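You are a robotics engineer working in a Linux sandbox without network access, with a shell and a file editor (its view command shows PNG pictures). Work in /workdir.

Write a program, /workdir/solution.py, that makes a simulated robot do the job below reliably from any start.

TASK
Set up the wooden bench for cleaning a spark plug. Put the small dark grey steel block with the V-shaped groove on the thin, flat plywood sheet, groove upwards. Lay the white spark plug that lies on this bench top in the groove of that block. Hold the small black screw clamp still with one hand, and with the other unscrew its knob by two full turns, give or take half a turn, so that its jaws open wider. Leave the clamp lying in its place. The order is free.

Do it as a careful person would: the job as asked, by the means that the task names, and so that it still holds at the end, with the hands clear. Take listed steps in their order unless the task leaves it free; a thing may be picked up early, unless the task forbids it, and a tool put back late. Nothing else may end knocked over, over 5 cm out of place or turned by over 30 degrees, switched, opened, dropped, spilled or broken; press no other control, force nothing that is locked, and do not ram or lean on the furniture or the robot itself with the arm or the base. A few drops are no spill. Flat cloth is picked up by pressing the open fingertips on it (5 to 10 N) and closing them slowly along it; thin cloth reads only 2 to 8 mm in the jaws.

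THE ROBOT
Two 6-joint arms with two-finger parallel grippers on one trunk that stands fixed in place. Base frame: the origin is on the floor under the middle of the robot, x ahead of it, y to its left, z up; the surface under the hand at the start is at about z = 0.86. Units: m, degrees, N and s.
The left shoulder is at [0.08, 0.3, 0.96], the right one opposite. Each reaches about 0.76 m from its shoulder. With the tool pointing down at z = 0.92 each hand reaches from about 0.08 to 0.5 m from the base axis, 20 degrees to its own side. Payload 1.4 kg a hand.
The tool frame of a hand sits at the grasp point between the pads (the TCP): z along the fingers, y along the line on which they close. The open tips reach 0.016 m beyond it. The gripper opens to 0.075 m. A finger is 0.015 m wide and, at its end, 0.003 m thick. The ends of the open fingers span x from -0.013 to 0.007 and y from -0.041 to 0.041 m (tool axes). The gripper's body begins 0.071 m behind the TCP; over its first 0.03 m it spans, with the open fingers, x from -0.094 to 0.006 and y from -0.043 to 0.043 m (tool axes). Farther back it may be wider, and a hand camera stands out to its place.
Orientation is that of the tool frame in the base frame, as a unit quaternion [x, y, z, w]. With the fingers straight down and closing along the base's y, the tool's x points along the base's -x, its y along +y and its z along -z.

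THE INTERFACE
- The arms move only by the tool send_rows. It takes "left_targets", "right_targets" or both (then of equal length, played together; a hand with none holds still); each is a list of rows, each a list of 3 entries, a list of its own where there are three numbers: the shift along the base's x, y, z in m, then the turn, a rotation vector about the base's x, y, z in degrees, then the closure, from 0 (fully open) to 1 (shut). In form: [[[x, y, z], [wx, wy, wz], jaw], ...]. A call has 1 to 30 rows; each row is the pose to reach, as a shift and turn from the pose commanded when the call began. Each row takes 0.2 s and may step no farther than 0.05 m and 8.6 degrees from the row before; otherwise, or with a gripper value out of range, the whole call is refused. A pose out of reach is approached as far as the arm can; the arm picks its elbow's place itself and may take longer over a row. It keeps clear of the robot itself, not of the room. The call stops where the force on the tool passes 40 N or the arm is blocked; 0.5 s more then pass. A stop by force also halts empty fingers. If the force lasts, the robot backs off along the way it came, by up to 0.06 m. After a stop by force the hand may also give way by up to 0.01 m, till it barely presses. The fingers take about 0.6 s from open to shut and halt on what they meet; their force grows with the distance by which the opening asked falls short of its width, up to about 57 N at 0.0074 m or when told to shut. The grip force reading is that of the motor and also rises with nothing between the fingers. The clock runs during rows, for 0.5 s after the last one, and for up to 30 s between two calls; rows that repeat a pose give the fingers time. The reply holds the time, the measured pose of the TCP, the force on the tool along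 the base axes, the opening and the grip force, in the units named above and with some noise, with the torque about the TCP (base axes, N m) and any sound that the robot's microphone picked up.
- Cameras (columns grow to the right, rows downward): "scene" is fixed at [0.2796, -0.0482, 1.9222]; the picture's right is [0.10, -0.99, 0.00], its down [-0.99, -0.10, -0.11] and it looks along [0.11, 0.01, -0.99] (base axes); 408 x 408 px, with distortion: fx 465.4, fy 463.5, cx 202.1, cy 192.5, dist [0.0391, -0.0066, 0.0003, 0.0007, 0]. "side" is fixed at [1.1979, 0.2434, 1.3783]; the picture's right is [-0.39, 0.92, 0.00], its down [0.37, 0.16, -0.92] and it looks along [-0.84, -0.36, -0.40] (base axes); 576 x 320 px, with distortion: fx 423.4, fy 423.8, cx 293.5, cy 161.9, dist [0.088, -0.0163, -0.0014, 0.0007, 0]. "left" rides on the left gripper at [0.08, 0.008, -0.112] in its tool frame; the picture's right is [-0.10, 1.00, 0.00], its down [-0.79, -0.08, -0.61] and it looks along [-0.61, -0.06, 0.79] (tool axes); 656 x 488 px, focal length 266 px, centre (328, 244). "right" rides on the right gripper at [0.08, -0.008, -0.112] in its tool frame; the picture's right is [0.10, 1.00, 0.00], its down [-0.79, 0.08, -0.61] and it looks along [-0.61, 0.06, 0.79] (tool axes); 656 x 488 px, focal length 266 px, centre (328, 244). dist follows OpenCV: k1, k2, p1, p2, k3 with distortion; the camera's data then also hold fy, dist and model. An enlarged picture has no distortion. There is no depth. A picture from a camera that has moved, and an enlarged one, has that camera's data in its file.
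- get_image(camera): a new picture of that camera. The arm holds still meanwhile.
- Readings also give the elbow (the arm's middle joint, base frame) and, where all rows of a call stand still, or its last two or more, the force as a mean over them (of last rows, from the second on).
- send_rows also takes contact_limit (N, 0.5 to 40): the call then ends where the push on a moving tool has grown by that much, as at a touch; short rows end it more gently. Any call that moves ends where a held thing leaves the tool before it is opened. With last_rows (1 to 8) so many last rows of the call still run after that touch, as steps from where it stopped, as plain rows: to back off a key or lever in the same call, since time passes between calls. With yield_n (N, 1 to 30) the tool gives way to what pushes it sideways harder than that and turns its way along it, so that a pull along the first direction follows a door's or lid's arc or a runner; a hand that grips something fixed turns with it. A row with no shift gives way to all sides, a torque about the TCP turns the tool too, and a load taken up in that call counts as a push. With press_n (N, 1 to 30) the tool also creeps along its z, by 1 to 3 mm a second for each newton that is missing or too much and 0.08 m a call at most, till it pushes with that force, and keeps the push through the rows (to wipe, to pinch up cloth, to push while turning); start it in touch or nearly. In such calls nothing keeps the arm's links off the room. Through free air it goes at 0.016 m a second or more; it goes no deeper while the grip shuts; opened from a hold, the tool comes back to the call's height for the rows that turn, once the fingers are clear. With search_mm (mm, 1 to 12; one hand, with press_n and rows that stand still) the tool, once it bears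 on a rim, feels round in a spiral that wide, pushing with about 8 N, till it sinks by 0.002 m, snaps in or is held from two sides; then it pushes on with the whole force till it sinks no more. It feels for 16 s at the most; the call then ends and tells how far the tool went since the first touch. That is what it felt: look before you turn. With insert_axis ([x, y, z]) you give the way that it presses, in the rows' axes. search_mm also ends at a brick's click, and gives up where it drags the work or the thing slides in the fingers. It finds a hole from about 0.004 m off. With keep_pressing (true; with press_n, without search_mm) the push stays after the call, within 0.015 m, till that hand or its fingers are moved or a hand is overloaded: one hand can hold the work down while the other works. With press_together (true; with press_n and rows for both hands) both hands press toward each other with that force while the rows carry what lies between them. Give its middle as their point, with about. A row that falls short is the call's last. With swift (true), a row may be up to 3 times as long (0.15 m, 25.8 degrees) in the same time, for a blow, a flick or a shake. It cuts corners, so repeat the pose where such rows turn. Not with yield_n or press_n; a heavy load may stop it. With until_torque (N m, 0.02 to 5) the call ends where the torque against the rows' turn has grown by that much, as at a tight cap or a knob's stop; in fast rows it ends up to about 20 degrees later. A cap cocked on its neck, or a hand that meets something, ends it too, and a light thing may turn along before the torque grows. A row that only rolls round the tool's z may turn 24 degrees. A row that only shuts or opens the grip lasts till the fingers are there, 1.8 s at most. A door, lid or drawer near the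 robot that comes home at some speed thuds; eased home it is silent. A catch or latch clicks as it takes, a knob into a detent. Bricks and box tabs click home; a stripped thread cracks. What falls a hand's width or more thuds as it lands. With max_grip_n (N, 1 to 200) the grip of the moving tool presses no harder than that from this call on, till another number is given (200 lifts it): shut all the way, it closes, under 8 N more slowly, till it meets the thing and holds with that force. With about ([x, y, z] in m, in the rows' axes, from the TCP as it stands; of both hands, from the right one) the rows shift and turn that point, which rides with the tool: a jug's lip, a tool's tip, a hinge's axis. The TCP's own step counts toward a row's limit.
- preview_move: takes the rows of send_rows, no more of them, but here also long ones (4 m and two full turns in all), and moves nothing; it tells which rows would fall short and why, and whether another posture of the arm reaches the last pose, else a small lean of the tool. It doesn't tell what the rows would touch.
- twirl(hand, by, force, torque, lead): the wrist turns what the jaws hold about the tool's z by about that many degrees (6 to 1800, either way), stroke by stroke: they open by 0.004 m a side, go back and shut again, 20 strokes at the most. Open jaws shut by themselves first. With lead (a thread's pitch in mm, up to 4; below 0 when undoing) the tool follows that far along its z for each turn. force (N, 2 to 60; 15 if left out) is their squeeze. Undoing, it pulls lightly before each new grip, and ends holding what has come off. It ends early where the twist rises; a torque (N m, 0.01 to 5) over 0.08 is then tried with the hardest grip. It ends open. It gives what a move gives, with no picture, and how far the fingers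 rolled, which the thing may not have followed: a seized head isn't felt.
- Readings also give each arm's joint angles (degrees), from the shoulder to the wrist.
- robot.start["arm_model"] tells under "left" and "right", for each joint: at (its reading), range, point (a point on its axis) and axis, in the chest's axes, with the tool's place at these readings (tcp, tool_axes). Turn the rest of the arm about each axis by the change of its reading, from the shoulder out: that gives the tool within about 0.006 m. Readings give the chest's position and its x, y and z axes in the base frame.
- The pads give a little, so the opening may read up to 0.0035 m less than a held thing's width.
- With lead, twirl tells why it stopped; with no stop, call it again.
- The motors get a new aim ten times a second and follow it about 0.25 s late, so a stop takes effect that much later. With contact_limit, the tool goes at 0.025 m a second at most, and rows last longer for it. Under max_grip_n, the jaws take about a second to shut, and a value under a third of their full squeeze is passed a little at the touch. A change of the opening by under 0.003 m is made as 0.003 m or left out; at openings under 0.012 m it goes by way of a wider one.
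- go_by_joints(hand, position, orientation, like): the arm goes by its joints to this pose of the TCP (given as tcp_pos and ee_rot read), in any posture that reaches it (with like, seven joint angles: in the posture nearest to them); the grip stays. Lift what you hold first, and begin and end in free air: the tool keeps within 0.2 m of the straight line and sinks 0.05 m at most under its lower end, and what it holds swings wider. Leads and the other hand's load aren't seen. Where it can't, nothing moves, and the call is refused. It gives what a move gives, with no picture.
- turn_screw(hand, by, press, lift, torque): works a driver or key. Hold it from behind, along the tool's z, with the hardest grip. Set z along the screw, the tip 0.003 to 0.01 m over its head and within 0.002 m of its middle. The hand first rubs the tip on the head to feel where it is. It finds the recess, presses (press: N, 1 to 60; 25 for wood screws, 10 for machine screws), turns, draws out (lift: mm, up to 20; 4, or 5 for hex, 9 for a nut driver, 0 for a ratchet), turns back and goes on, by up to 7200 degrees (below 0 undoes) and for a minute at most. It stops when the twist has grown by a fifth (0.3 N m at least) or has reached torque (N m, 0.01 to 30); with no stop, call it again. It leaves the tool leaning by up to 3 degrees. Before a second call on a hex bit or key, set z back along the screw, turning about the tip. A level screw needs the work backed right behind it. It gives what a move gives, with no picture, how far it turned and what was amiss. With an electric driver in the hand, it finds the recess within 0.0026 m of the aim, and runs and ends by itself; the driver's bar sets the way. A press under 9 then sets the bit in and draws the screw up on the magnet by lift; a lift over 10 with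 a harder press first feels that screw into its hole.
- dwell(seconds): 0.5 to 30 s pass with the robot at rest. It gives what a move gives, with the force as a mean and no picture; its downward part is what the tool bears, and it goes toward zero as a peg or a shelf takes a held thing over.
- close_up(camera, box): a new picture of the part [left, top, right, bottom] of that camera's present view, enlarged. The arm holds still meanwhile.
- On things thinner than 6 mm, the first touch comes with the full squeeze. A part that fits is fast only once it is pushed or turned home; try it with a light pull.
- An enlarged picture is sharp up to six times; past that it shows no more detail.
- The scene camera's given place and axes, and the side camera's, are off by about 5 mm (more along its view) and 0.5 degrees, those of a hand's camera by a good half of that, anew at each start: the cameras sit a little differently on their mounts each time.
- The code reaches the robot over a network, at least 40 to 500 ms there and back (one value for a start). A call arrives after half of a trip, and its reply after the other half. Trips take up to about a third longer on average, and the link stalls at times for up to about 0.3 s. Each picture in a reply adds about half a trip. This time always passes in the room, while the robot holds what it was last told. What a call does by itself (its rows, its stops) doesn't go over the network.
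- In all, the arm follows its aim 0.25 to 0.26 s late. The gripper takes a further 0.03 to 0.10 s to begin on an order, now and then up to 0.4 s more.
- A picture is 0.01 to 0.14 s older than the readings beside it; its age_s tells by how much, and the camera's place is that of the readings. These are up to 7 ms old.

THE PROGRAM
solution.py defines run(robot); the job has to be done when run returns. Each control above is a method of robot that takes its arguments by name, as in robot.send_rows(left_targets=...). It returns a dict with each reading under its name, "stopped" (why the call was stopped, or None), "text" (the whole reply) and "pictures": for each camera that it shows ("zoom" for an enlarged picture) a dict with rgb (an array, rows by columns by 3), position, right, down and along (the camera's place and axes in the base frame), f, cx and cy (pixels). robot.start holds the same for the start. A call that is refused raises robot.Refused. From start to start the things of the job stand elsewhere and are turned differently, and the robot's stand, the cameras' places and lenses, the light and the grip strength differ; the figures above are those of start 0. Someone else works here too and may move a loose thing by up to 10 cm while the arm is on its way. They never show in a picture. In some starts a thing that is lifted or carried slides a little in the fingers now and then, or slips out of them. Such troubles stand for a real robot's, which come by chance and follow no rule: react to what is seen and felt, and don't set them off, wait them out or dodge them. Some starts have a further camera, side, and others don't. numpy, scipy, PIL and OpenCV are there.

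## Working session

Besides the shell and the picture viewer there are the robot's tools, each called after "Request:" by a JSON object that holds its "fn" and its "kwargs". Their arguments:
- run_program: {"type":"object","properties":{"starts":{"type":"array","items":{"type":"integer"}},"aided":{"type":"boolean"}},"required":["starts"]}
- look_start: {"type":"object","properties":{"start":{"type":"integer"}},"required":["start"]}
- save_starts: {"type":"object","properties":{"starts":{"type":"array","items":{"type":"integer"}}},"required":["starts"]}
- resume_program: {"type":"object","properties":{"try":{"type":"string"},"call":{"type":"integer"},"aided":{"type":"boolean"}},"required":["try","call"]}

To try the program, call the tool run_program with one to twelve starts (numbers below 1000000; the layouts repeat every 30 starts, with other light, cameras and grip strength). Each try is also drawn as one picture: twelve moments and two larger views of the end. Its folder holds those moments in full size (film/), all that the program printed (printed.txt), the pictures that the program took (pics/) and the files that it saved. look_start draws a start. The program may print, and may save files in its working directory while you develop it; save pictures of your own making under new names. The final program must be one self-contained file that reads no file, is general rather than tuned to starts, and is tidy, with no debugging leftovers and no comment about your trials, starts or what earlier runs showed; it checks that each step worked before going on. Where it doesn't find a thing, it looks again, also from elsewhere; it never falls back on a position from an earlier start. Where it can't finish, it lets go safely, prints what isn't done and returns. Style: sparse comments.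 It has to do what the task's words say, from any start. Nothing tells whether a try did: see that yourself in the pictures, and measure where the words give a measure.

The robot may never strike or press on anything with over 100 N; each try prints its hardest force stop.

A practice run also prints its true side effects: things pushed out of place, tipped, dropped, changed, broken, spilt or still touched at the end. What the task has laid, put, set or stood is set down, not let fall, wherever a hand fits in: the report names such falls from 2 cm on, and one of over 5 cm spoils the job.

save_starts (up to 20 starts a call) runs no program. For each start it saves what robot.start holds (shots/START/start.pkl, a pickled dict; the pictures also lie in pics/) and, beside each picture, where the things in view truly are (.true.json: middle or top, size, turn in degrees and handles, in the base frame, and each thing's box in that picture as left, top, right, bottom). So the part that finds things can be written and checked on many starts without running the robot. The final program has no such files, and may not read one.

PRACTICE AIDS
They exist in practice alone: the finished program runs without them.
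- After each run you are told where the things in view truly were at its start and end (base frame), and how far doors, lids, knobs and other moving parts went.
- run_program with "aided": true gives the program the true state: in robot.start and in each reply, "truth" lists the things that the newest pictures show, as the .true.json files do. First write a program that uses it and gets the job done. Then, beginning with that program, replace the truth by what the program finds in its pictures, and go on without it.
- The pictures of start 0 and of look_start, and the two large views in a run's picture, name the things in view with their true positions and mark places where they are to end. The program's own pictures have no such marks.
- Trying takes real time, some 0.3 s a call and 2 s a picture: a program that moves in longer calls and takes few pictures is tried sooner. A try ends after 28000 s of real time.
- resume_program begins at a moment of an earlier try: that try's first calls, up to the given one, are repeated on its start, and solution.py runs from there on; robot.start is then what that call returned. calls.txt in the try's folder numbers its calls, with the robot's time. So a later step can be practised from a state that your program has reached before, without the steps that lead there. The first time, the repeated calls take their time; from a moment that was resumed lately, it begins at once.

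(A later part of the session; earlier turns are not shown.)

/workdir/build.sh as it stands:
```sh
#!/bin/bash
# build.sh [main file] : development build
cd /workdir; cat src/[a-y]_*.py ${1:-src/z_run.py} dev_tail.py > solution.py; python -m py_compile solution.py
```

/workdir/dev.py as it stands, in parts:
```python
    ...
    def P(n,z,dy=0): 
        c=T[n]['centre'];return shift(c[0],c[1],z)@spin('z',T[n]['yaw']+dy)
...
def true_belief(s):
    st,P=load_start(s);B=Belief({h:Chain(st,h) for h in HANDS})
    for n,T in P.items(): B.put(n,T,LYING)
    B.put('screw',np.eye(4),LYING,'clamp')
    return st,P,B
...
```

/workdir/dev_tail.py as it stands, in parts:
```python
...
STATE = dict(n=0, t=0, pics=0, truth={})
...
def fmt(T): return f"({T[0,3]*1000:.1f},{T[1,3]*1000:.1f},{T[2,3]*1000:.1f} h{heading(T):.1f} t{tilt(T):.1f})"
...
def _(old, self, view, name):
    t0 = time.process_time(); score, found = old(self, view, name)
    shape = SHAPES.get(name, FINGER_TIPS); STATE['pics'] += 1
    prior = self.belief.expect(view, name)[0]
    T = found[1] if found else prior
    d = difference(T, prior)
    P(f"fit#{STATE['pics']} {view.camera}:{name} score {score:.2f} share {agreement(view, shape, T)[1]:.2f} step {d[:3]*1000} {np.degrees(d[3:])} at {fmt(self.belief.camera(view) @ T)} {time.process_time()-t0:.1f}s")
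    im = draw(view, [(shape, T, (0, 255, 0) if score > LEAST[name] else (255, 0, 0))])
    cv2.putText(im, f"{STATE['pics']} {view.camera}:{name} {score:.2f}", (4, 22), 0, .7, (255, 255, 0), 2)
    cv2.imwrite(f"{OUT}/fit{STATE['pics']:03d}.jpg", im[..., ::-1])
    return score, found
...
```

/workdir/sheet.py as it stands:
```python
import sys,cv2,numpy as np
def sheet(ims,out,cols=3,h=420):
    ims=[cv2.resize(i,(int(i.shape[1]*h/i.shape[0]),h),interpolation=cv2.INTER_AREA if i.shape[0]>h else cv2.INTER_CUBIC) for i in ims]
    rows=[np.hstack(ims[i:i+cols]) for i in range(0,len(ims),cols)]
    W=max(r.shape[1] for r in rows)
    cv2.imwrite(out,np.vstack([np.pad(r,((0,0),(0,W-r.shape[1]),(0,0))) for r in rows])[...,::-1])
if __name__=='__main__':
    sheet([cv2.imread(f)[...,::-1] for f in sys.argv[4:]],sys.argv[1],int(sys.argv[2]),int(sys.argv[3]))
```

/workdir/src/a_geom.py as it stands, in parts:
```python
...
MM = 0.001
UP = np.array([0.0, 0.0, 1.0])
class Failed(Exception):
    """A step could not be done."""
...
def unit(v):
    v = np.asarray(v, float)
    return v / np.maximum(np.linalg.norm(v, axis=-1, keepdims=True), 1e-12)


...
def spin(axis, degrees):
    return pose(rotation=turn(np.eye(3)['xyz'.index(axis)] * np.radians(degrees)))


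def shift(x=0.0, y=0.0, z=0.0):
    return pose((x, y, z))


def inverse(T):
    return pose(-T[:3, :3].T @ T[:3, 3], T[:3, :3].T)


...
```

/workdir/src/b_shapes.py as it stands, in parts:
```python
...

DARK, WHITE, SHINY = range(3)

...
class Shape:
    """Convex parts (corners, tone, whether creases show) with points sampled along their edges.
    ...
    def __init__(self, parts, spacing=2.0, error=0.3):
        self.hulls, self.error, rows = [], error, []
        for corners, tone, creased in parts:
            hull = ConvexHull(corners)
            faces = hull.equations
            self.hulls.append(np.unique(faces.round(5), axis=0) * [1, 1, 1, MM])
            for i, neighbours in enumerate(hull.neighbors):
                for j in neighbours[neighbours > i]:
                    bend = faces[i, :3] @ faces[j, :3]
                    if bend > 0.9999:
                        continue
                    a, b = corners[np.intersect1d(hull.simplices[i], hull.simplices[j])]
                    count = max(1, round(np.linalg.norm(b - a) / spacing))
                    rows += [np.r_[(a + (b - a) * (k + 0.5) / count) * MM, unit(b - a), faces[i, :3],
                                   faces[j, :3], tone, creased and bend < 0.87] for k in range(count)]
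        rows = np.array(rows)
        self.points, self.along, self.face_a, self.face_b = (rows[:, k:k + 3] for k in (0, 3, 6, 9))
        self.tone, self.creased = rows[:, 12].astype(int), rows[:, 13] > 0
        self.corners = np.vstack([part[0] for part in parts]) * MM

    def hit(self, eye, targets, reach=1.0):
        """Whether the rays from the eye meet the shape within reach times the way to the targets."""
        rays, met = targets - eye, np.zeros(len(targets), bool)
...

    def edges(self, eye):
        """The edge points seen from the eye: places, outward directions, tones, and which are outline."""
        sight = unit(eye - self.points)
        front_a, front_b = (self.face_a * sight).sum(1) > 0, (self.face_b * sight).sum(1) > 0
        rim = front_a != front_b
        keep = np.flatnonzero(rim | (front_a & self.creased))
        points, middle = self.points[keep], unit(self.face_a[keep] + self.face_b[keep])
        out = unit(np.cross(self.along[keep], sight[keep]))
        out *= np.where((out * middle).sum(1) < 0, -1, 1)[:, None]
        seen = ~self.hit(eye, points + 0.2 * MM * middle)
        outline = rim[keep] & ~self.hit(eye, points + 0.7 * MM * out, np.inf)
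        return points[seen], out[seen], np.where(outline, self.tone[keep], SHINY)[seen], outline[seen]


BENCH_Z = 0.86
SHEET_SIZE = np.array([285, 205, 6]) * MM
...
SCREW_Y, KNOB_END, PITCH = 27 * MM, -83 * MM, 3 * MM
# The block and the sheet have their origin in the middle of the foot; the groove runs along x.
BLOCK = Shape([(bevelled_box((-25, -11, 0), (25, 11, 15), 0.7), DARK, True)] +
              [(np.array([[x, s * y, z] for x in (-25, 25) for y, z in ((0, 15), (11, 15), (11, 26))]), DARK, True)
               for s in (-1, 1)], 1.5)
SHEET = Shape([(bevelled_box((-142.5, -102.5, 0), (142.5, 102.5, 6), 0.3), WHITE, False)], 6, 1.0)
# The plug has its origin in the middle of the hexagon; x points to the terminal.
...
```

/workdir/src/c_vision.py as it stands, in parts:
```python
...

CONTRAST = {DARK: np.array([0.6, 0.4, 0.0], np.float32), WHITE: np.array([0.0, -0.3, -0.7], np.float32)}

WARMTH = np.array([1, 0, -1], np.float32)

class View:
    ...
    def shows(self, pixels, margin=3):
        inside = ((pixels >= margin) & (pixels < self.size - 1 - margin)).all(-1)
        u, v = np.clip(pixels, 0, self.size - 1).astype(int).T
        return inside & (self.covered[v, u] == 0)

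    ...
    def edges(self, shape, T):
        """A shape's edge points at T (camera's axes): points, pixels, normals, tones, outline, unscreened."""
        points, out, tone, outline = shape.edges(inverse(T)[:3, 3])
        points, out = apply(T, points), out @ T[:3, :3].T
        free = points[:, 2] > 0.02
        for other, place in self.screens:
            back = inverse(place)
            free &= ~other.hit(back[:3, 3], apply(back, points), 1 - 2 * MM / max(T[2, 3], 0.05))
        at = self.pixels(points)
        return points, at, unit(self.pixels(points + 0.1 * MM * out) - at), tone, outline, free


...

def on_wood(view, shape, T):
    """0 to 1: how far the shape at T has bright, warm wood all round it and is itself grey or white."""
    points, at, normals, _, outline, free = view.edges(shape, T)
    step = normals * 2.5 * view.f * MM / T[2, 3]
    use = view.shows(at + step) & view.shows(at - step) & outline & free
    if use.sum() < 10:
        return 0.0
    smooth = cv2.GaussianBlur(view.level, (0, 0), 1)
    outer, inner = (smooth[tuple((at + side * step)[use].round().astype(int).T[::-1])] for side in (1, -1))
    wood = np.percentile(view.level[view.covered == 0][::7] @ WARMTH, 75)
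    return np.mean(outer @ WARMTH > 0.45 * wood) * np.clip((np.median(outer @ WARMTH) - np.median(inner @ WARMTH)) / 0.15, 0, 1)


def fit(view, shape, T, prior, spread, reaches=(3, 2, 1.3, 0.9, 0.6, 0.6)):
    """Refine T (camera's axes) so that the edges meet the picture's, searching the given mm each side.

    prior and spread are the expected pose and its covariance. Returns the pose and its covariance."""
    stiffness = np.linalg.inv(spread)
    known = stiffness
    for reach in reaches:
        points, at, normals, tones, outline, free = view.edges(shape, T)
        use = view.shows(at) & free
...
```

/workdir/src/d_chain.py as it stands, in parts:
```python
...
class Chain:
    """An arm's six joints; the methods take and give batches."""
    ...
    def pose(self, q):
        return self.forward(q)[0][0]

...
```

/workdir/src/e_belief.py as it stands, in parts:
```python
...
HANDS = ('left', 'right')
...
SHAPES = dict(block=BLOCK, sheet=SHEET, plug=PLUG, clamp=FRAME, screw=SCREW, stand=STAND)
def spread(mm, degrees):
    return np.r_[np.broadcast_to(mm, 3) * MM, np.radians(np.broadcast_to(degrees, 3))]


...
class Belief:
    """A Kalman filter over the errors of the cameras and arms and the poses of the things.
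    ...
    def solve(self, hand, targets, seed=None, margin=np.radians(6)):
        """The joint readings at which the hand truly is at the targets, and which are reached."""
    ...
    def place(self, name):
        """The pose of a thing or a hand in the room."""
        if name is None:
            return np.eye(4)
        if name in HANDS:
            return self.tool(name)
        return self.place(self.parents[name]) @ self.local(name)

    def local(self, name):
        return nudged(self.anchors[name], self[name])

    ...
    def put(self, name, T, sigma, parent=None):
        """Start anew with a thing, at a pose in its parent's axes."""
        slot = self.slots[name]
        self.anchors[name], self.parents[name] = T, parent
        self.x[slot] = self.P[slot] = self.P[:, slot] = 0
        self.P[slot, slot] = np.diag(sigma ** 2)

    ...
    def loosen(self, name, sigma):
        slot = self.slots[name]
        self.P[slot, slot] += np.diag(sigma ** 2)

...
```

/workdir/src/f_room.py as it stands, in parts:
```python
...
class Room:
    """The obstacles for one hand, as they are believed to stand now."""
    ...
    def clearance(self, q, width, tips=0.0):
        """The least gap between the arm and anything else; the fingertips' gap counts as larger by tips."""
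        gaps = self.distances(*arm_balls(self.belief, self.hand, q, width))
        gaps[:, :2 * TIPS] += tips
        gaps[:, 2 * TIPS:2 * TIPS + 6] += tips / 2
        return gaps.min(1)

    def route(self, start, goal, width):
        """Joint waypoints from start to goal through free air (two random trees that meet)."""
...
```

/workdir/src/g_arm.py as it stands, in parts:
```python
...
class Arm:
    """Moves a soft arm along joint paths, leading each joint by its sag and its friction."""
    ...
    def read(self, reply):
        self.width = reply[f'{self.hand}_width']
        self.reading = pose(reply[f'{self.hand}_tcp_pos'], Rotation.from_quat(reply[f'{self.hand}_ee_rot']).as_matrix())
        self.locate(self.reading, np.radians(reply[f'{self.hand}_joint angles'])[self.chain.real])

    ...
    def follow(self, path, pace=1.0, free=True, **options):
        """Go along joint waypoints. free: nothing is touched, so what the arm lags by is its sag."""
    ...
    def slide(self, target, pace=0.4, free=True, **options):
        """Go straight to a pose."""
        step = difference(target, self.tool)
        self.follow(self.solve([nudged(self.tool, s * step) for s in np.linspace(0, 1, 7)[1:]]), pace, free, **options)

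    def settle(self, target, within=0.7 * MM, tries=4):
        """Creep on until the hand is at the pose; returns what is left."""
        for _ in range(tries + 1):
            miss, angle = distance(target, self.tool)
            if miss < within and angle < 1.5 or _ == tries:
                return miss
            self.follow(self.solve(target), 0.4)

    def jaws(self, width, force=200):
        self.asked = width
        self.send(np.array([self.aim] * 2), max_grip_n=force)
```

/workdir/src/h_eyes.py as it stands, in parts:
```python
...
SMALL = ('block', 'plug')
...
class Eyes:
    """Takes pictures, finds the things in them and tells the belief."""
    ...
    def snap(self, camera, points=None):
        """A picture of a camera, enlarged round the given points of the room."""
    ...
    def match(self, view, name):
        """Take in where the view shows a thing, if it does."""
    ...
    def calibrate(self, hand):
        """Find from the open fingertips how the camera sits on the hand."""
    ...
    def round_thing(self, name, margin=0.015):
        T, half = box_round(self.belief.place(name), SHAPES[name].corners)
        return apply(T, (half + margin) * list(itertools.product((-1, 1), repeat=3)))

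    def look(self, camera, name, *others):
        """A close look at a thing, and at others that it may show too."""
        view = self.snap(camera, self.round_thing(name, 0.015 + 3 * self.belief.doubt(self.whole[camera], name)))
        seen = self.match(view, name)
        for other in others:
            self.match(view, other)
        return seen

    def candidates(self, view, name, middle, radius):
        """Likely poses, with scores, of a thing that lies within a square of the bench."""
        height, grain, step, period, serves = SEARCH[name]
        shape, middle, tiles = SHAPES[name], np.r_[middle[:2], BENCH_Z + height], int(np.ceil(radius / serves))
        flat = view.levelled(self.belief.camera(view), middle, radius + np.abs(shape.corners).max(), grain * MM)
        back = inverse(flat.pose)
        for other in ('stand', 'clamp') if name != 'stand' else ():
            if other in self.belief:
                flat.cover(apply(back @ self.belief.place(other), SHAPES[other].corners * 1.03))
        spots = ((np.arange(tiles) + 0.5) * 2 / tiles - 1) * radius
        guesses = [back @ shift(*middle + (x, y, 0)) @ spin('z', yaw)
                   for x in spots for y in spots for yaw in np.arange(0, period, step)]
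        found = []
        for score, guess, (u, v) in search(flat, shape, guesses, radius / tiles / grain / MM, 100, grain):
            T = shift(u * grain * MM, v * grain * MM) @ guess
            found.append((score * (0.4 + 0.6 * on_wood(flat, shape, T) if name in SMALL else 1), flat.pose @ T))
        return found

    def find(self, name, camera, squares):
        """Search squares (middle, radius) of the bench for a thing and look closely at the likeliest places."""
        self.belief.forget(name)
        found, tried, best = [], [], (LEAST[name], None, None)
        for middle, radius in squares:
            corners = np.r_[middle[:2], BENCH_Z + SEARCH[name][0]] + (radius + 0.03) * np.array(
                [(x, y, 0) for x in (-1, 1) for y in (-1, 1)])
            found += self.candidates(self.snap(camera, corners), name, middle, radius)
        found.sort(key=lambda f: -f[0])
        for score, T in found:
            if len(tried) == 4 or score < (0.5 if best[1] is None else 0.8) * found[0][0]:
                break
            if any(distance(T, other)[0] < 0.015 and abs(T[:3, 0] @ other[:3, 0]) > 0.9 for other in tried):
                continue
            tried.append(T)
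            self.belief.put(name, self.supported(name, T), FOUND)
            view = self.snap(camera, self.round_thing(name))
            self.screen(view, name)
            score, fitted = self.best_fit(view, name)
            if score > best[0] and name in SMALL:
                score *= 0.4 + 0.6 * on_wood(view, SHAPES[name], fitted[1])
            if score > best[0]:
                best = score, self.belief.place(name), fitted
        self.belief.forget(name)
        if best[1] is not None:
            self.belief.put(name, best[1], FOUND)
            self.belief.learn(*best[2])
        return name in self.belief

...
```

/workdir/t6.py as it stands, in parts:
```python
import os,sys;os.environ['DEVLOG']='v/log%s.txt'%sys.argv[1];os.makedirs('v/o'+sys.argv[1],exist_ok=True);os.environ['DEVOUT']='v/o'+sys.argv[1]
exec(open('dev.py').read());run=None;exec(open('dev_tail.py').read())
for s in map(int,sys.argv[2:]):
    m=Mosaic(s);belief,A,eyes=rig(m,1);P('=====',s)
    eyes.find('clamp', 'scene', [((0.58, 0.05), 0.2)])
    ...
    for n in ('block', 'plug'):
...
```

View /workdir/v/a.png

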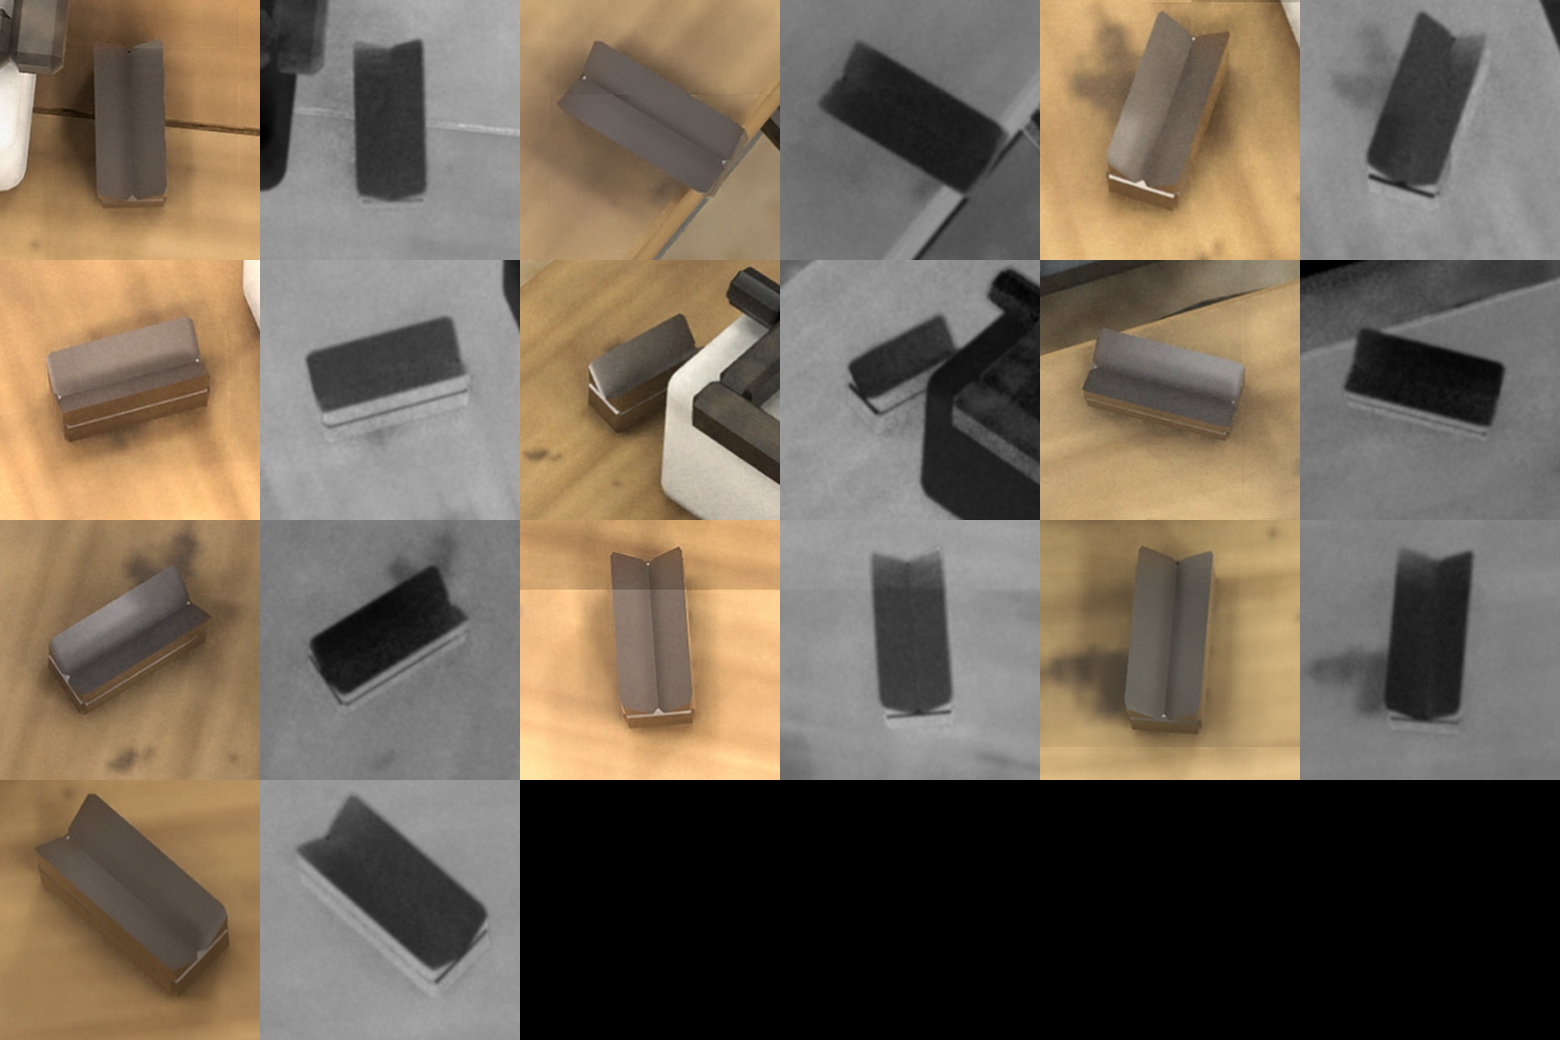

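```bash
cd /workdir; python - <<'EOF'
s=open('src/b_shapes.py').read()
s=s.replace("DARK, WHITE, SHINY = range(3)","DARK, WHITE, SHINY, STEEL = range(4)")
s=s.replace('''        rows = np.array(rows)
''','''        rows = np.array(rows)
        for a, b in ((6, 9), (9, 6)):
            outside = rows[:, a:a + 3]
            inward = unit(outside * (outside * rows[:, b:b + 3]).sum(1, keepdims=True) - rows[:, b:b + 3])
            probes = np.c_[rows[:, :3] + 0.1 * MM * (outside + inward), np.ones(len(rows))]
            rows = rows[np.all([(probes @ hull.T).max(1) > 0 for hull in self.hulls], 0)]
''')
a=s.index("    def edges");b=s.index("BENCH_Z =")
s=s[:a]+'''    def edges(self, eye, up):
        """The edge points seen from the eye: places, outward directions, tones, and which are outline."""
        sight = unit(eye - self.points)
        front_a, front_b = (self.face_a * sight).sum(1) > 0, (self.face_b * sight).sum(1) > 0
        keep = np.flatnonzero((front_a != front_b) | (front_a & self.creased))
        points, a, b, front_a, front_b, tone = (v[keep] for v in (self.points, self.face_a, self.face_b,
                                                                  front_a, front_b, self.tone))
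        # Steel looks grey where it faces up; its other faces mirror the bench.
        grey_a, grey_b = (front & (tone == STEEL) & (face @ up > 0.5) for front, face in ((front_a, a), (front_b, b)))
        ridge = front_a & front_b & (grey_a != grey_b)
        out = unit(np.cross(self.along[keep], sight[keep]))
        away = np.where(ridge[:, None], (b - a) * np.where(grey_a, 1, -1)[:, None], a + b)
        out *= np.where((out * away).sum(1) < 0, -1, 1)[:, None]
        seen = ~self.hit(eye, points + 0.2 * MM * unit(a + b))
        outline = ridge | (front_a != front_b) & ~self.hit(eye, points + 0.7 * MM * out, np.inf)
        tone = np.where(outline, np.where((tone == STEEL) & (grey_a == grey_b), DARK, tone), SHINY)
        return points[seen], out[seen], tone[seen], outline[seen]


'''+s[b:]
a=s.index("BLOCK = Shape");b=s.index("SHEET = Shape")
s=s[:a]+'''BLOCK = Shape([(np.array([[x, s * y, z] for x in (-25, 25) for y, z in ((0, 0), (11, 0), (11, 26), (0, 15))]), STEEL, True)
               for s in (-1, 1)], 1.5)
'''+s[b:]
open('src/b_shapes.py','w').write(s)
s=open('src/c_vision.py').read()
s=s.replace("CONTRAST = {DARK: np.array([0.6, 0.4, 0.0], np.float32), WHITE: np.array([0.0, -0.3, -0.7], np.float32)}",
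"CONTRAST = {DARK: np.float32([0.6, 0.4, 0]), WHITE: np.float32([0, -0.3, -0.7]), STEEL: np.float32([1.2, 0, -0.8])}")
s=s.replace("WARMTH = np.array([1, 0, -1], np.float32)","WARMTH = np.float32([1, 0, -1])")
s=s.replace("shape.edges(inverse(T)[:3, 3])","shape.edges(inverse(T)[:3, 3], (self.pose @ T)[2, :3])")
s=s.replace("np.median(inner @ WARMTH)","np.percentile(inner @ WARMTH, 30)")
open('src/c_vision.py','w').write(s)
EOF
(python t6.py a 0 1 2 3 5 & python t6.py b 6 12 13 15 26; wait) | sort -s -n -k1,1 | sed 's/  */ /g' | awk 'NR%2==0'; cat v/loga.txt v/logb.txt | grep -E "fit#|====" | grep -E "block|===" | awk '{printf "%s %s %s/%s | ", $3,$4,$6,$8} /====/{print ""}' | sed 's/fit#//g; s/scene://g'; grep -h "cand block" v/loga.txt v/logb.txt | sed 's/ h[^)]*)/)/g; s/,860.0//g' | cut -c20- | paste - - - | cut -c1-220
```

```text
0 clamp:[-6.25 1.62 -0.05] -0.2 stand:[-5.71 0.83 0.11] -0.3 sheet:[-6.83 0.43 -0.1 ] -0.2 block:[-6.1 1.36 -0.01] 0.2 plug:[-5.39 1.09 0.06] -0.7
1 clamp:[-7.84 0.72 -0.11] -0.0 stand:[-8.1 -0.08 0.12] 0.1 sheet:[-8.02 -1.24 -0.08] -0.6 block:[-8.43 0.81 -0.28] -0.9 plug:[-8.77 0.35 0.33] 0.1
2 clamp:[-6.31 -0.56 0.34] -0.3 stand:[-6.74 -1.72 -0.26] -0.2 sheet:[-7.87 -1.52 -0.23] -0.9 block:[-6.64 -0.16 0.24] 0.5 plug:[-5.33 -0.05 -0.09] -0.2
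3 clamp:[ 0.78 -0.04 -0.23] -0.1 stand:[ 0.5 -0.76 0.07] -0.3 sheet:[ 0.4 -3.46 -0.01] 0.4 block:[-0.71 -1.94 0.38] -0.2 plug:[-1.61 -0.52 -0.26] 0.2
5 clamp:[-5.61 0.81 -0.63] -0.0 stand:[-6.63 0.35 0.63] 0.3 sheet:[-6.16 -1.22 -0.02] 0.1 block:[-5.85 0.11 0.05] 0.5 plug:[-6.04 1.41 -0.04] -0.6
6 clamp:[-7.39 -0.23 -0.28] 0.1 stand:[-7.64 -0.98 0.15] 0.2 sheet:[-7.22 -1.51 0.1 ] 0.4 block:[-8.26 -1.17 -0.15] 0.4 plug:[-9. -1.32 0.14] 0.3
12 clamp:[-2.84 -6.18 -0.2 ] -0.1 stand:[-3.33 -5.95 0.26] 0.1 sheet:[-3.3 -8.55 0.14] -0.3 block:[-3.51 -6.58 -0.28] 0.3 plug:[-3.7 -6.42 0.1 ] -0.5
13 clamp:[ 2.54 0.51 -0.08] 0.2 stand:[ 3.25 -0.23 0.03] -0.0 sheet:[ 4.41 -1.02 0.07] -0.3 block:[ 1.91 -0.08 -0.14] 0.1 plug:[1.12 0.01 0.09] 0.6
15 clamp:[-6.96 -8.55 -0.06] -0.3 stand:[-7.25 -9.09 -0.04] -0.2 sheet:[ -8.71 -10.32 0.13] -0.2 block:[-7.37 -8.28 -0.2 ] 0.3 plug:[-7.54 -8.31 0.12] 0.3
26 clamp:[6.64 2.7 0.1 ] 0.0 stand:[6.34 2.3 0.03] 0.1 sheet:[ 6.52 1. -0.1 ] 0.2 block:[ 5.03 2.15 -0.02] -0.3 plug:[ 5.68 2.31 -0.02] 0.0
===== 0 / | 
4 block 0.40/1.00 | 9 side:block 0.26/0.13 | ===== 1 / | 
14 block 0.42/1.00 | 19 side:block 0.48/0.51 | ===== 2 / | 
24 block 0.42/1.00 | 25 block 0.39/1.00 | 30 side:block 0.45/1.00 | ===== 3 / | 
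35 block 0.53/1.00 | 40 side:block 0.53/0.63 | ===== 5 / | 
45 block 0.48/0.75 | 50 side:block 0.61/0.59 | ===== 6 / | 
4 block 0.50/1.00 | 9 side:block 0.56/1.00 | ===== 12 / | 
14 block 0.48/1.00 | 19 side:block 0.48/1.00 | ===== 13 / | 
24 block 0.56/1.00 | 29 side:block 0.55/1.00 | ===== 15 / | 
34 block 0.46/1.00 | 39 side:block 0.63/0.67 | ===== 26 / | 
44 block 0.56/1.00 | 49 side:block 0.24/0.47 |  0.20(660.5,-202.5) 0.08(556.5,-89.5) 0.08(496.0,-398.5)	 0.36(484.0,-9.5) 0.23(496.0,7.0) 0.24(472.0,4.0)	 0.11(647.0,458.0) 0.11(571.5,447.5) 0.11(626.0,455.0)
 0.19(375.5,-404.5) 0.16(374.0,-389.5) 0.14(374.0,-365.5)	 0.40(411.5,126.0) 0.17(374.0,-8.0) 0.25(365.0,82.5)	 0.11(499.0,488.0) 0.11(558.0,429.0) 0.11(571.5,415.5)
 0.12(632.0,-377.5) 0.12(648.5,-383.5) 0.11(651.5,-398.5)	 0.40(519.0,51.0) 0.33(424.0,-14.0) 0.16(410.0,14.5)	 0.25(427.0,430.5) 0.16(411.5,449.0) 0.26(445.0,320.5)
 0.24(384.5,-326.0) 0.12(463.0,-397.0) 0.12(497.5,-410.5)	 0.44(473.5,167.0) 0.31(383.0,73.5) 0.10(384.5,108.0)	 0.22(404.0,459.5) 0.24(387.5,479.0) 0.23(455.5,305.5)
 0.11(585.5,-89.5) 0.11(660.5,-158.5) 0.15(347.0,-124.0)	 0.31(478.0,114.0) 0.12(584.0,-88.0) 0.10(599.0,-103.0)	 0.12(654.5,200.0) 0.19(605.0,197.0) 0.18(475.0,332.5)
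 0.10(484.0,-260.0) 0.10(502.5,-192.0) 0.13(371.0,-110.5)	 0.38(469.0,14.5) 0.12(648.5,31.0) 0.12(660.5,16.0)	 0.11(648.5,498.5) 0.10(617.0,510.5) 0.12(584.0,248.0)
 0.12(608.0,-116.5) 0.10(621.5,-128.5) 0.10(608.0,-95.5)	 0.40(510.0,-20.0) 0.29(591.5,32.5) 0.27(580.5,17.5)	 0.14(437.5,388.5) 0.11(609.5,366.0) 0.10(609.5,350.5)
 0.22(360.5,-97.0) 0.21(362.0,-337.0) 0.22(360.5,-142.0)	 0.45(464.5,8.5) 0.22(360.5,138.5) 0.22(360.5,179.0)	 0.22(360.5,195.5) 0.22(359.0,287.5) 0.20(360.5,230.0)
 0.21(347.0,-358.0) 0.21(347.0,-377.5) 0.21(347.0,-254.0)	 0.37(464.5,-5.0) 0.20(348.5,-74.5) 0.19(348.5,152.0)	 0.21(348.5,192.5) 0.11(339.5,385.5) 0.11(356.0,385.5)
 0.11(398.0,-409.0) 0.11(383.0,-404.5) 0.09(339.5,-406.0)	 0.47(425.5,54.0) 0.12(624.5,70.5) 0.11(561.0,70.5)	 0.11(392.0,378.0) 0.15(514.5,251.0) 0.10(419.5,378.0)
```

```bash
cd /workdir; python - <<'EOF'
s=open('src/c_vision.py').read()
a=s.index("def on_wood");b=s.index("def fit(")
s=s[:a]+'''def on_wood(view, shape, T):
    """The share of a small shape's outline that has warm wood outside it and a solid of its own tone inside."""
    _, at, normals, tones, outline, free = view.edges(shape, T)
    places = at + normals * view.f * MM / T[2, 3] * np.array([2.5, -2.5, -5, -8])[:, None, None]
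    use = view.shows(places.reshape(-1, 2)).reshape(4, -1).all(0) & outline & free & (tones != SHINY)
    if use.sum() < 10:
        return 0.0
    if 'wood' not in view.cache:
        view.cache['wood'] = np.percentile(view.level[view.covered == 0][::7] @ WARMTH, 75), cv2.blur(view.level, (3, 3))
    wood, smooth = view.cache['wood']
    levels = smooth[tuple(places[:, use].round().astype(int).T[::-1])]
    contrast = ((levels[:, :1] - levels[:, 1:]) * np.array([CONTRAST[tone] for tone in tones[use]])[:, None]).sum(2)
    return np.mean((levels[:, 0] @ WARMTH > 0.45 * wood) * np.clip(contrast.min(1) / 0.2, 0, 1))


'''+s[b:]
open('src/c_vision.py','w').write(s)
s=open('src/h_eyes.py').read()
s=s.replace("(0.4 + 0.6 * on_wood(flat, shape, T) if","(0.2 + on_wood(flat, shape, T) if").replace("score *= 0.4 + 0.6 * on_wood","score *= 0.2 + on_wood")
open('src/h_eyes.py','w').write(s)
s=open('dev_tail.py').read()
s=s.replace("[1]:.2f} step","[1]:.2f}/{on_wood(view, shape, T) if name in SMALL else 0:.2f} step")
open('dev_tail.py','w').write(s)
EOF
(python t6.py a 0 1 2 3 5 & python t6.py b 6 12 13 15 26; wait) >/dev/null; cat v/loga.txt v/logb.txt | grep -E "fit#|====" | grep -E "block|plug|===" | awk '{printf "%s %s %s/%s | ", $3,$4,$6,$8} /====/{print ""}' | sed 's/fit#//g; s/scene://g'; for n in block plug; do grep -h "cand $n" v/loga.txt v/logb.txt | sed 's/([^)]*)//g' | cut -c20- | paste - - - | cut -c1-220; done
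```

```text
===== 0 / | 
4 block 0.40/1.00/0.84 | 5 plug 0.49/1.00/0.93 | 9 side:block 0.26/0.13/0.44 | 10 side:plug 0.53/1.00/0.90 | ===== 1 / | 
14 block 0.42/1.00/0.82 | 15 plug 0.53/1.00/0.98 | 19 side:block 0.48/0.51/0.61 | 20 side:plug 0.55/0.61/0.87 | ===== 2 / | 
24 block 0.42/1.00/0.68 | 25 plug 0.55/1.00/0.87 | 29 side:block 0.45/1.00/0.65 | 30 side:plug 0.51/1.00/0.86 | ===== 3 / | 
34 block 0.53/1.00/0.85 | 35 plug 0.60/1.00/0.91 | 39 side:block 0.53/0.63/0.83 | 40 side:plug 0.60/1.00/0.80 | ===== 5 / | 
44 block 0.48/0.75/0.62 | 45 plug 0.57/1.00/0.88 | 49 side:block 0.61/0.59/0.96 | 50 side:plug 0.61/1.00/0.80 | ===== 6 / | 
4 block 0.50/1.00/0.78 | 5 plug 0.52/1.00/0.92 | 9 side:block 0.56/1.00/0.92 | 10 side:plug 0.52/1.00/0.69 | ===== 12 / | 
14 block 0.48/1.00/0.75 | 15 plug 0.52/1.00/0.93 | 19 side:block 0.48/1.00/0.67 | 20 side:plug 0.54/1.00/0.87 | ===== 13 / | 
24 block 0.56/1.00/0.95 | 25 plug 0.53/1.00/0.87 | 29 side:block 0.55/1.00/0.95 | 30 side:plug 0.51/1.00/0.84 | ===== 15 / | 
34 block 0.46/1.00/0.87 | 35 plug 0.50/1.00/0.86 | 39 side:block 0.63/0.67/0.79 | 40 side:plug 0.53/1.00/0.52 | ===== 26 / | 
44 block 0.56/1.00/0.91 | 45 plug 0.59/1.00/0.90 | 49 side:block 0.24/0.47/0.61 | 50 side:plug 0.66/1.00/0.88 |  0.11 0.10 0.07	 0.37 0.21 0.23	 0.05 0.05 0.05
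 0.20 0.16 0.16	 0.40 0.17 0.15	 0.06 0.06 0.06
 0.06 0.06 0.05	 0.39 0.27 0.15	 0.19 0.15 0.11
 0.24 0.06 0.06	 0.48 0.20 0.11	 0.09 0.13 0.18
 0.15 0.15 0.18	 0.32 0.13 0.14	 0.10 0.07 0.13
 0.13 0.12 0.14	 0.40 0.06 0.06	 0.05 0.05 0.05
 0.15 0.12 0.08	 0.40 0.06 0.05	 0.16 0.14 0.13
 0.20 0.20 0.22	 0.53 0.21 0.21	 0.20 0.21 0.18
 0.20 0.20 0.20	 0.40 0.17 0.18	 0.21 0.06 0.06
 0.06 0.06 0.04	 0.53 0.06 0.05	 0.06 0.13 0.05
0.11 0.13 0.14	0.55 0.24 0.23	0.05 0.05 0.05
0.13 0.12 0.11	0.60 0.25 0.22	0.05 0.07 0.05
0.10 0.17 0.11	0.21 0.05 0.05	0.55 0.24 0.25
0.21 0.20 0.05	0.23 0.06 0.20	0.60 0.22 0.18
0.15 0.14 0.12	0.06 0.06 0.19	0.46 0.19 0.16
0.15 0.07 0.11	0.20 0.05 0.05	0.54 0.31 0.23
0.20 0.13 0.14	0.53 0.20 0.22	0.23 0.25 0.10
0.14 0.22 0.22	0.51 0.26 0.23	0.06 0.21 0.05
0.18 0.23 0.28	0.55 0.29 0.20	0.21 0.17 0.09
0.16 0.17 0.17	0.38 0.38 0.16	0.55 0.37 0.11
```

```bash
cd /workdir; cat > src/i_bench.py <<'EOF'
# ---------------------------------------------------------------- getting about the bench

PARK = np.radians([-55, 10, 75, 80, 90, 0])


class Bench:
    """The robot at the bench: what it believes, and the moves and looks that all steps share."""

    def __init__(self, robot):
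        self.belief = Belief({hand: Chain(robot.start, hand) for hand in HANDS})
        self.arms = {hand: Arm(robot, self.belief, hand) for hand in HANDS}
        for arm, other in itertools.permutations(self.arms.values()):
            arm.other = other
            arm.read(robot.start)
        self.eyes = Eyes(robot, self.belief, self.arms)

    def room(self, arm, without=()):
        return Room(self.belief, arm.hand, without, (arm.other.q, arm.other.width))

    def go(self, arm, q):
        arm.follow(self.room(arm).route(arm.q, q, max(arm.width, arm.asked))[1:])

    def park(self, arm):
        if np.abs(arm.q - PARK).max() > 0.1:
            self.go(arm, PARK)

    def begin(self):
        for hand, arm in self.arms.items():
            self.eyes.calibrate(hand)
            arm.follow([arm.solve(shift(z=0.06) @ arm.tool)[0], np.r_[arm.q[0], PARK[1:]], PARK])
        for name in ('clamp', 'stand', 'sheet', 'block', 'plug'):
            self.seek(name)

    def seek(self, name):
        """Find a thing anew; tells whether it was found."""
        squares = {'clamp': [((0.58, 0.05), 0.22)], 'sheet': [((0.5, y), 0.2) for y in (-0.25, 0.15)]}.get(
            name, [((0.5, y), 0.16) for y in (-0.25, 0.05, 0.35)])
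        if name == 'stand' and 'clamp' in self.belief:
            squares = [(self.belief.place('clamp')[:2, 3], 0.05)]
        return any(self.eyes.find(name, camera, squares) for camera in self.eyes.fixed)

    def approach(self, arm, aim, stops, name, *others):
        """Bring a hand to the pose that aim() gives, looking at the thing from each stop (back, up) on the way."""
        for count, (back, up) in enumerate(stops):
            stop = shift(z=up) @ aim() @ shift(z=-back)
            if count:
                arm.slide(stop)
            else:
                q, reached = self.belief.solve(arm.hand, stop, margin=np.radians(2))
                if not reached[0]:
                    raise Failed(f'the {name} is out of reach')
                self.go(arm, q[0])
            if not self.eyes.look(arm.hand, name, *others):
                raise Failed(f'the {name} is not where it was')
        arm.slide(aim())
        arm.settle(aim())


EOF
cat > src/j_clamp.py <<'EOF'
# ---------------------------------------------------------------- the clamp

TURNS = 2
STROKE = 45
BAR_JAWS, KNOB_JAWS = 0.038, 0.026
HOLD_STOPS = ((0.06, 0.05), (0.035, 0))
KNOB_STOPS = ((0.04, 0.04), (0.025, 0))


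def hold_pose(clamp, along, angle, side):
    """A level hand with a finger above and one below the back bar, where that juts out over the stand."""
    z, y = np.array([np.cos(np.radians(angle)), np.sin(np.radians(angle)), 0]), UP * side
    return clamp @ pose(np.array([along, -0.027, 0]) - 0.016 * z, np.c_[np.cross(y, z), y, z])


def knob_pose(screw, slope, roll):
    """A hand that slopes down to the knob's end, rolled about the screw."""
    return (screw @ shift(KNOB_END + 4 * MM, SCREW_Y) @ spin('x', roll) @ shift(z=-5.5 * MM)
            @ spin('y', 90 + slope) @ shift(-5 * MM, 0, -15 * MM))


class Clamp:
    """Holds the clamp with one hand and strokes its knob round with the other."""

    def __init__(self, bench):
        self.bench, self.belief, self.eyes = bench, bench.belief, bench.eyes
        self.begun = None

    def plan(self):
        belief, clamp, plans = self.belief, self.belief.place('clamp'), []
        for (holder, turner), slope in itertools.product(itertools.permutations(HANDS), (25, 30, 35, 40)):
            poses = [knob_pose(belief.place('screw'), slope, roll) for roll in (-STROKE / 2, 0, STROKE / 2)]
            poses += [shift(z=up) @ poses[1] @ shift(z=-back) for back, up in KNOB_STOPS]
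            turning, reached = belief.solve(turner, poses)
            if not reached.all():
                continue
            gap = Room(belief, turner, ('clamp', 'screw', 'stand')).clearance(turning, KNOB_JAWS).min()
            for grip in itertools.product((-0.02, 0, 0.02), (50, 60, 70, 80), (1, -1)):
                poses = [shift(z=up) @ hold_pose(clamp, *grip) @ shift(z=-back) for back, up in ((0, 0),) + HOLD_STOPS]
                holding, reached = belief.solve(holder, poses)
                if reached.all():
                    gaps = (gap, Room(belief, holder, ('clamp', 'screw')).clearance(holding, BAR_JAWS, 1).min() + 0.01,
                            Room(belief, turner, SHAPES, (holding[0], 0.018)).clearance(turning, KNOB_JAWS, 1).min())
                    merit = min(min(gaps), 0.02) - 1e-4 * (abs(slope - 30) + abs(grip[1] - 70) / 4) - grip[0] / 50
                    plans.append((merit, holder, grip, turner, slope))
        if not plans or max(plans)[0] < 0:
            raise Failed('the clamp cannot be reached with both hands')
        return max(plans)[1:]

    def measure(self, cameras, guess, doubt):
        """How far the screw stands out of the frame (m)."""
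        self.belief.put('screw', shift(-guess), spread((doubt / MM, 0.05, 0.05), 0.02), 'clamp')
        seen = False
        for camera in cameras:
            self.belief.loosen('clamp', spread(0.3, 0.2))
            view = self.eyes.snap(camera, np.vstack([self.eyes.round_thing(name, 0.01) for name in ('clamp', 'screw')]))
            seen |= self.eyes.match(view, 'clamp') and self.eyes.match(view, 'screw')
        if not seen:
            raise Failed('the screw of the clamp is not seen')
        return -self.belief.local('screw')[0, 3]

    def stroke(self, arm, slope, degrees):
        """Turn the knob open by so many degrees (shut, if below 0)."""
        def arc(begin, end):
            return [knob_pose(self.belief.place('screw'), slope, roll) for roll in np.linspace(begin, end, 6)]

        arm.follow(arm.solve(arc(self.roll, degrees / 2)[1:]), 0.7)
        arm.settle(arc(0, degrees / 2)[-1], 1 * MM)
        arm.jaws(0, 12)
        held = 0.011 < arm.width < 0.021
        if held:
            arm.follow(arm.solve(arc(degrees / 2, -degrees / 2)[1:]), 0.7, free=False)
            self.belief.anchors['screw'] = shift(-degrees / 360 * PITCH) @ self.belief.anchors['screw']
        self.roll = -degrees / 2 if held else degrees / 2
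        arm.jaws(KNOB_JAWS)
        return held

    def unscrew(self):
        bench, belief, eyes = self.bench, self.belief, self.eyes
        self.begun = self.measure(eyes.fixed, 0, 3 * MM)
        holder, grip, turner, slope = self.plan()
        P('plan', holder, grip, turner, slope, 'begun', self.begun)
        holder, turner = bench.arms[holder], bench.arms[turner]
        holder.asked, turner.asked = BAR_JAWS, KNOB_JAWS
        bench.approach(holder, lambda: hold_pose(belief.place('clamp'), *grip), HOLD_STOPS, 'clamp', 'stand')
        eyes.look(holder.hand, 'clamp', 'stand')
        holder.jaws(0, 25)
        belief.loosen('clamp', spread(1, 1))
        eyes.look(holder.hand, 'clamp', 'stand')
        bench.approach(turner, lambda: knob_pose(belief.place('screw'), slope, 0), KNOB_STOPS, 'clamp', 'screw', 'stand')
        self.roll = 0
        for k in range(16):
            if k in (0, 8):
                for c in HANDS: eyes.look(c, 'clamp', 'screw')
            self.stroke(turner, slope, STROKE)
            P('stroke', k, fmt(holder.tool), STATE['truth'].get('small screw clamp knob'))
        turner.slide(turner.tool @ shift(z=-0.03))
        P('travel', self.measure(eyes.fixed + list(HANDS), -belief.local('screw')[0, 3], 2 * MM) - self.begun)
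        holder.jaws(BAR_JAWS)
        holder.slide(holder.tool @ shift(z=-0.04))
        bench.park(turner)
        bench.park(holder)
        belief.loosen('clamp', spread(2, 2))
        P('travel', self.measure(eyes.fixed, -belief.local('screw')[0, 3], 2 * MM) - self.begun)


EOF
cat > exp_main.py <<'EOF'
def run(robot):
    bench = Bench(robot)
    bench.begin()
    Clamp(bench).unscrew()
EOF
cat > t8.py <<'EOF'
exec(open('dev.py').read())
for s in range(30):
    st,Pp,B=true_belief(s);c=Clamp.__new__(Clamp);c.belief=B;t=time.time()
    try:
        h,g,tn,sl=c.plan();B.q={k:PARK for k in HANDS}
        b,u=HOLD_STOPS[0];q=B.solve(h,shift(z=u)@hold_pose(B.place('clamp'),*g)@shift(z=-b))[0][0]
        r1=Room(B,h,(),(PARK,.075)).route(PARK,q,.038);qh=B.solve(h,hold_pose(B.place('clamp'),*g))[0][0]
        b,u=KNOB_STOPS[0];q=B.solve(tn,shift(z=u)@knob_pose(B.place('screw'),sl,0)@shift(z=-b))[0][0]
        r2=Room(B,tn,(),(qh,.018)).route(PARK,q,.026)
        print(s,h,g,sl,len(r1),len(r2),round(time.time()-t,1),end=' | ')
    except Failed as e: print(s,e)
EOF
python t8.py; ./build.sh exp_main.py
```

```text
0 right (-0.02, 70, -1) 30 10 2 1.7 | 1 right (-0.02, 70, -1) 30 8 2 1.5 | 2 right (-0.02, 70, -1) 30 11 2 1.0 | 3 right (-0.02, 70, -1) 30 9 2 0.8 | 4 right (-0.02, 70, -1) 30 8 2 1.0 | 5 right (-0.02, 70, -1) 30 8 2 1.0 | 6 right (-0.02, 70, -1) 30 11 2 1.0 | 7 right (-0.02, 70, -1) 30 8 2 1.6 | 8 right (-0.02, 70, -1) 30 9 2 0.8 | 9 right (-0.02, 70, -1) 30 8 2 1.4 | 10 right (-0.02, 70, -1) 30 8 2 1.4 | 11 right (-0.02, 70, -1) 30 11 2 0.8 | 12 right (-0.02, 70, -1) 30 11 2 1.1 | 13 right (-0.02, 70, -1) 30 8 2 1.2 | 14 right (-0.02, 70, -1) 30 8 2 0.9 | 15 right (-0.02, 70, -1) 30 9 2 1.2 | 16 right (-0.02, 70, -1) 30 10 2 0.6 | 17 right (-0.02, 70, -1) 30 8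 2 1.1 | 18 right (-0.02, 70, -1) 30 8 2 1.2 | 19 right (-0.02, 70, -1) 30 8 2 1.2 | 20 right (-0.02, 70, -1) 30 9 2 1.3 | 21 right (-0.02, 70, -1) 30 8 2 0.8 | 22 right (-0.02, 70, -1) 30 8 2 1.2 | 23 right (-0.02, 70, -1) 30 8 2 1.1 | 24 right (-0.02, 70, -1) 30 8 2 0.8 | 25 right (-0.02, 70, -1) 30 8 2 1.1 | 26 right (-0.02, 70, -1) 30 12 2 1.2 | 27 right (-0.02, 70, -1) 30 8 2 0.8 | 28 right (-0.02, 70, -1) 30 8 2 1.2 | 29 right (-0.02, 70, -1) 30 9 2 1.2 | 
```

Request:
{"fn": "run_program", "kwargs": {"starts": [9], "aided": true}}

```text
start 9: the program ran to its end; ended at 57 s after 38 calls; force stops 0; side effects: salt block is still touched; clamp is still touched; picture: runs/010_start9/film.png
truly, at the start (base frame, m): vee block middle [0.445, 0.017, 0.873], turned 76.0 degrees; plywood backing board middle [0.492, -0.195, 0.863], turned -100.0 degrees; spark plug middle [0.439, 0.168, 0.869], turned 176.0 degrees; small screw clamp middle [0.599, 0.045, 0.944], turned 180.0 degrees; small screw clamp knob middle [0.528, 0.072, 0.944], turned to 0.0 degrees (shut -2880.0, open 3360.0); drivers drawer middle [0.585, -0.46, 0.728], slid to 0.0 (shut 0.0, open 0.35); small screw clamp screw middle [0.585, 0.072, 0.944], slid to -0.0 (shut -0.024, open 0.028); salt block middle [0.6, 0.059, 0.897], turned -90.0 degrees; left batten screw middle [0.715, 0.24, 0.904], slid to 0.0 (shut 0.0, open 0.02); steel parts dish middle [0.715, 0.42, 0.876], turned -90.0 degrees; middle batten screw middle [0.715, 0.17, 0.904], slid to 0.0 (shut 0.0, open 0.02); bits drawer middle [0.585, 0.05, 0.728], slid to 0.0 (shut 0.0, open 0.35); pack H release button middle [0.732, -0.187, 0.881], slid to -0.0 (shut 0.0, open 0.003); trimmer spares drawer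 middle [0.585, 0.56, 0.728], slid to 0.0 (shut 0.0, open 0.35); spliced cable piece middle [0.75, -0.38, 0.864], turned -87.0 degrees; right batten screw middle [0.715, 0.1, 0.884], slid to 0.02 (shut 0.0, open 0.02)
truly, at the end (base frame, m): vee block middle [0.445, 0.017, 0.873], turned 76.0 degrees; plywood backing board middle [0.492, -0.195, 0.863], turned -100.0 degrees; spark plug middle [0.439, 0.168, 0.869], turned 176.0 degrees; small screw clamp middle [0.599, 0.045, 0.944], turned -180.0 degrees; small screw clamp knob middle [0.528, 0.072, 0.944], turned to -0.0 degrees (shut -2880.0, open 3360.0); small screw clamp screw middle [0.585, 0.072, 0.944], slid to -0.0 (shut -0.024, open 0.028); salt block middle [0.6, 0.059, 0.897], turned -90.0 degrees; driver drill chuck middle [0.715, 0.015, 1.036], turned to 0.0 degrees (shut 0.0, open 360.0); right batten screw middle [0.715, 0.1, 0.884], slid to 0.02 (shut 0.0, open 0.02); middle batten screw middle [0.715, 0.17, 0.904], slid to 0.0 (shut 0.0, open 0.02); bits drawer middle [0.585, 0.05, 0.728], slid to 0.0 (shut 0.0, open 0.35); pack G release button middle [0.793, -0.014, 0.881], slid to -0.0 (shut 0.0, open 0.003); driver drill trigger middle [0.81, -0.02, 0.994], slid to -0.0 (shut 0.0, open 0.007); pack H release button middle [0.732, -0.187, 0.881], slid to -0.0 (shut 0.0, open 0.003); left batten screw middle [0.715, 0.24, 0.904], slid to 0.0 (shut 0.0, open 0.02); driver drill middle [0.812, -0.021, 0.987], turned -20.0 degrees
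truly, parts that move: small screw clamp knob turns from -2880 (shut) to 3360 (open) degrees: 0 at the start, 0 to 0 on the way, -0 at the end; drivers drawer slides from 0 (shut) to 350 (open) mm: 0 at the start, 0 to 0 on the way, 0 at the end; small screw clamp screw slides from -24 (shut) to 28 (open) mm: -0 at the start, -0 to -0 on the way, -0 at the end; left batten screw slides from 0 (shut) to 20 (open) mm: 0 at the start, 0 to 0 on the way, 0 at the end; middle batten screw slides from 0 (shut) to 20 (open) mm: 0 at the start, 0 to 0 on the way, 0 at the end; bits drawer slides from 0 (shut) to 350 (open) mm: 0 at the start, 0 to 0 on the way, 0 at the end; pack H release button slides from 0 (shut) to 3 (open) mm: -0 at the start, -0 to -0 on the way, -0 at the end; trimmer spares drawer slides from 0 (shut) to 350 (open) mm: 0 at the start, 0 to 0 on the way, 0 at the end
line 1237, in run
    try: _run(Recorder(robot))
         ~~~~^^^^^^^^^^^^^^^^^
  File "solution.py", line 1161, in run
    Clamp(bench).unscrew()
    ~~~~~~~~~~~~~~~~~~~~^^
  File "solution.py", line 1141, in unscrew
    bench.approach(turner, lambda: knob_pose(belief.place('screw'), slope, 0), KNOB_STOPS, 'clamp', 'screw', 'stand')
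    ~~~~~~~~~~~~~~^^^^^^^^^^^^^^^^^^^^^^^^^^^^^^^^^^^^^^^^^^^^^^^^^^^^^^^^^^^^^^^^^^^^^^^^^^^^^^^^^^^^^^^^^^^^^^^^^^^
  File "solution.py", line 1047, in approach
    raise Failed(f'the {name} is not where it was')
<run_path>.Failed: the clamp is not where it was
```

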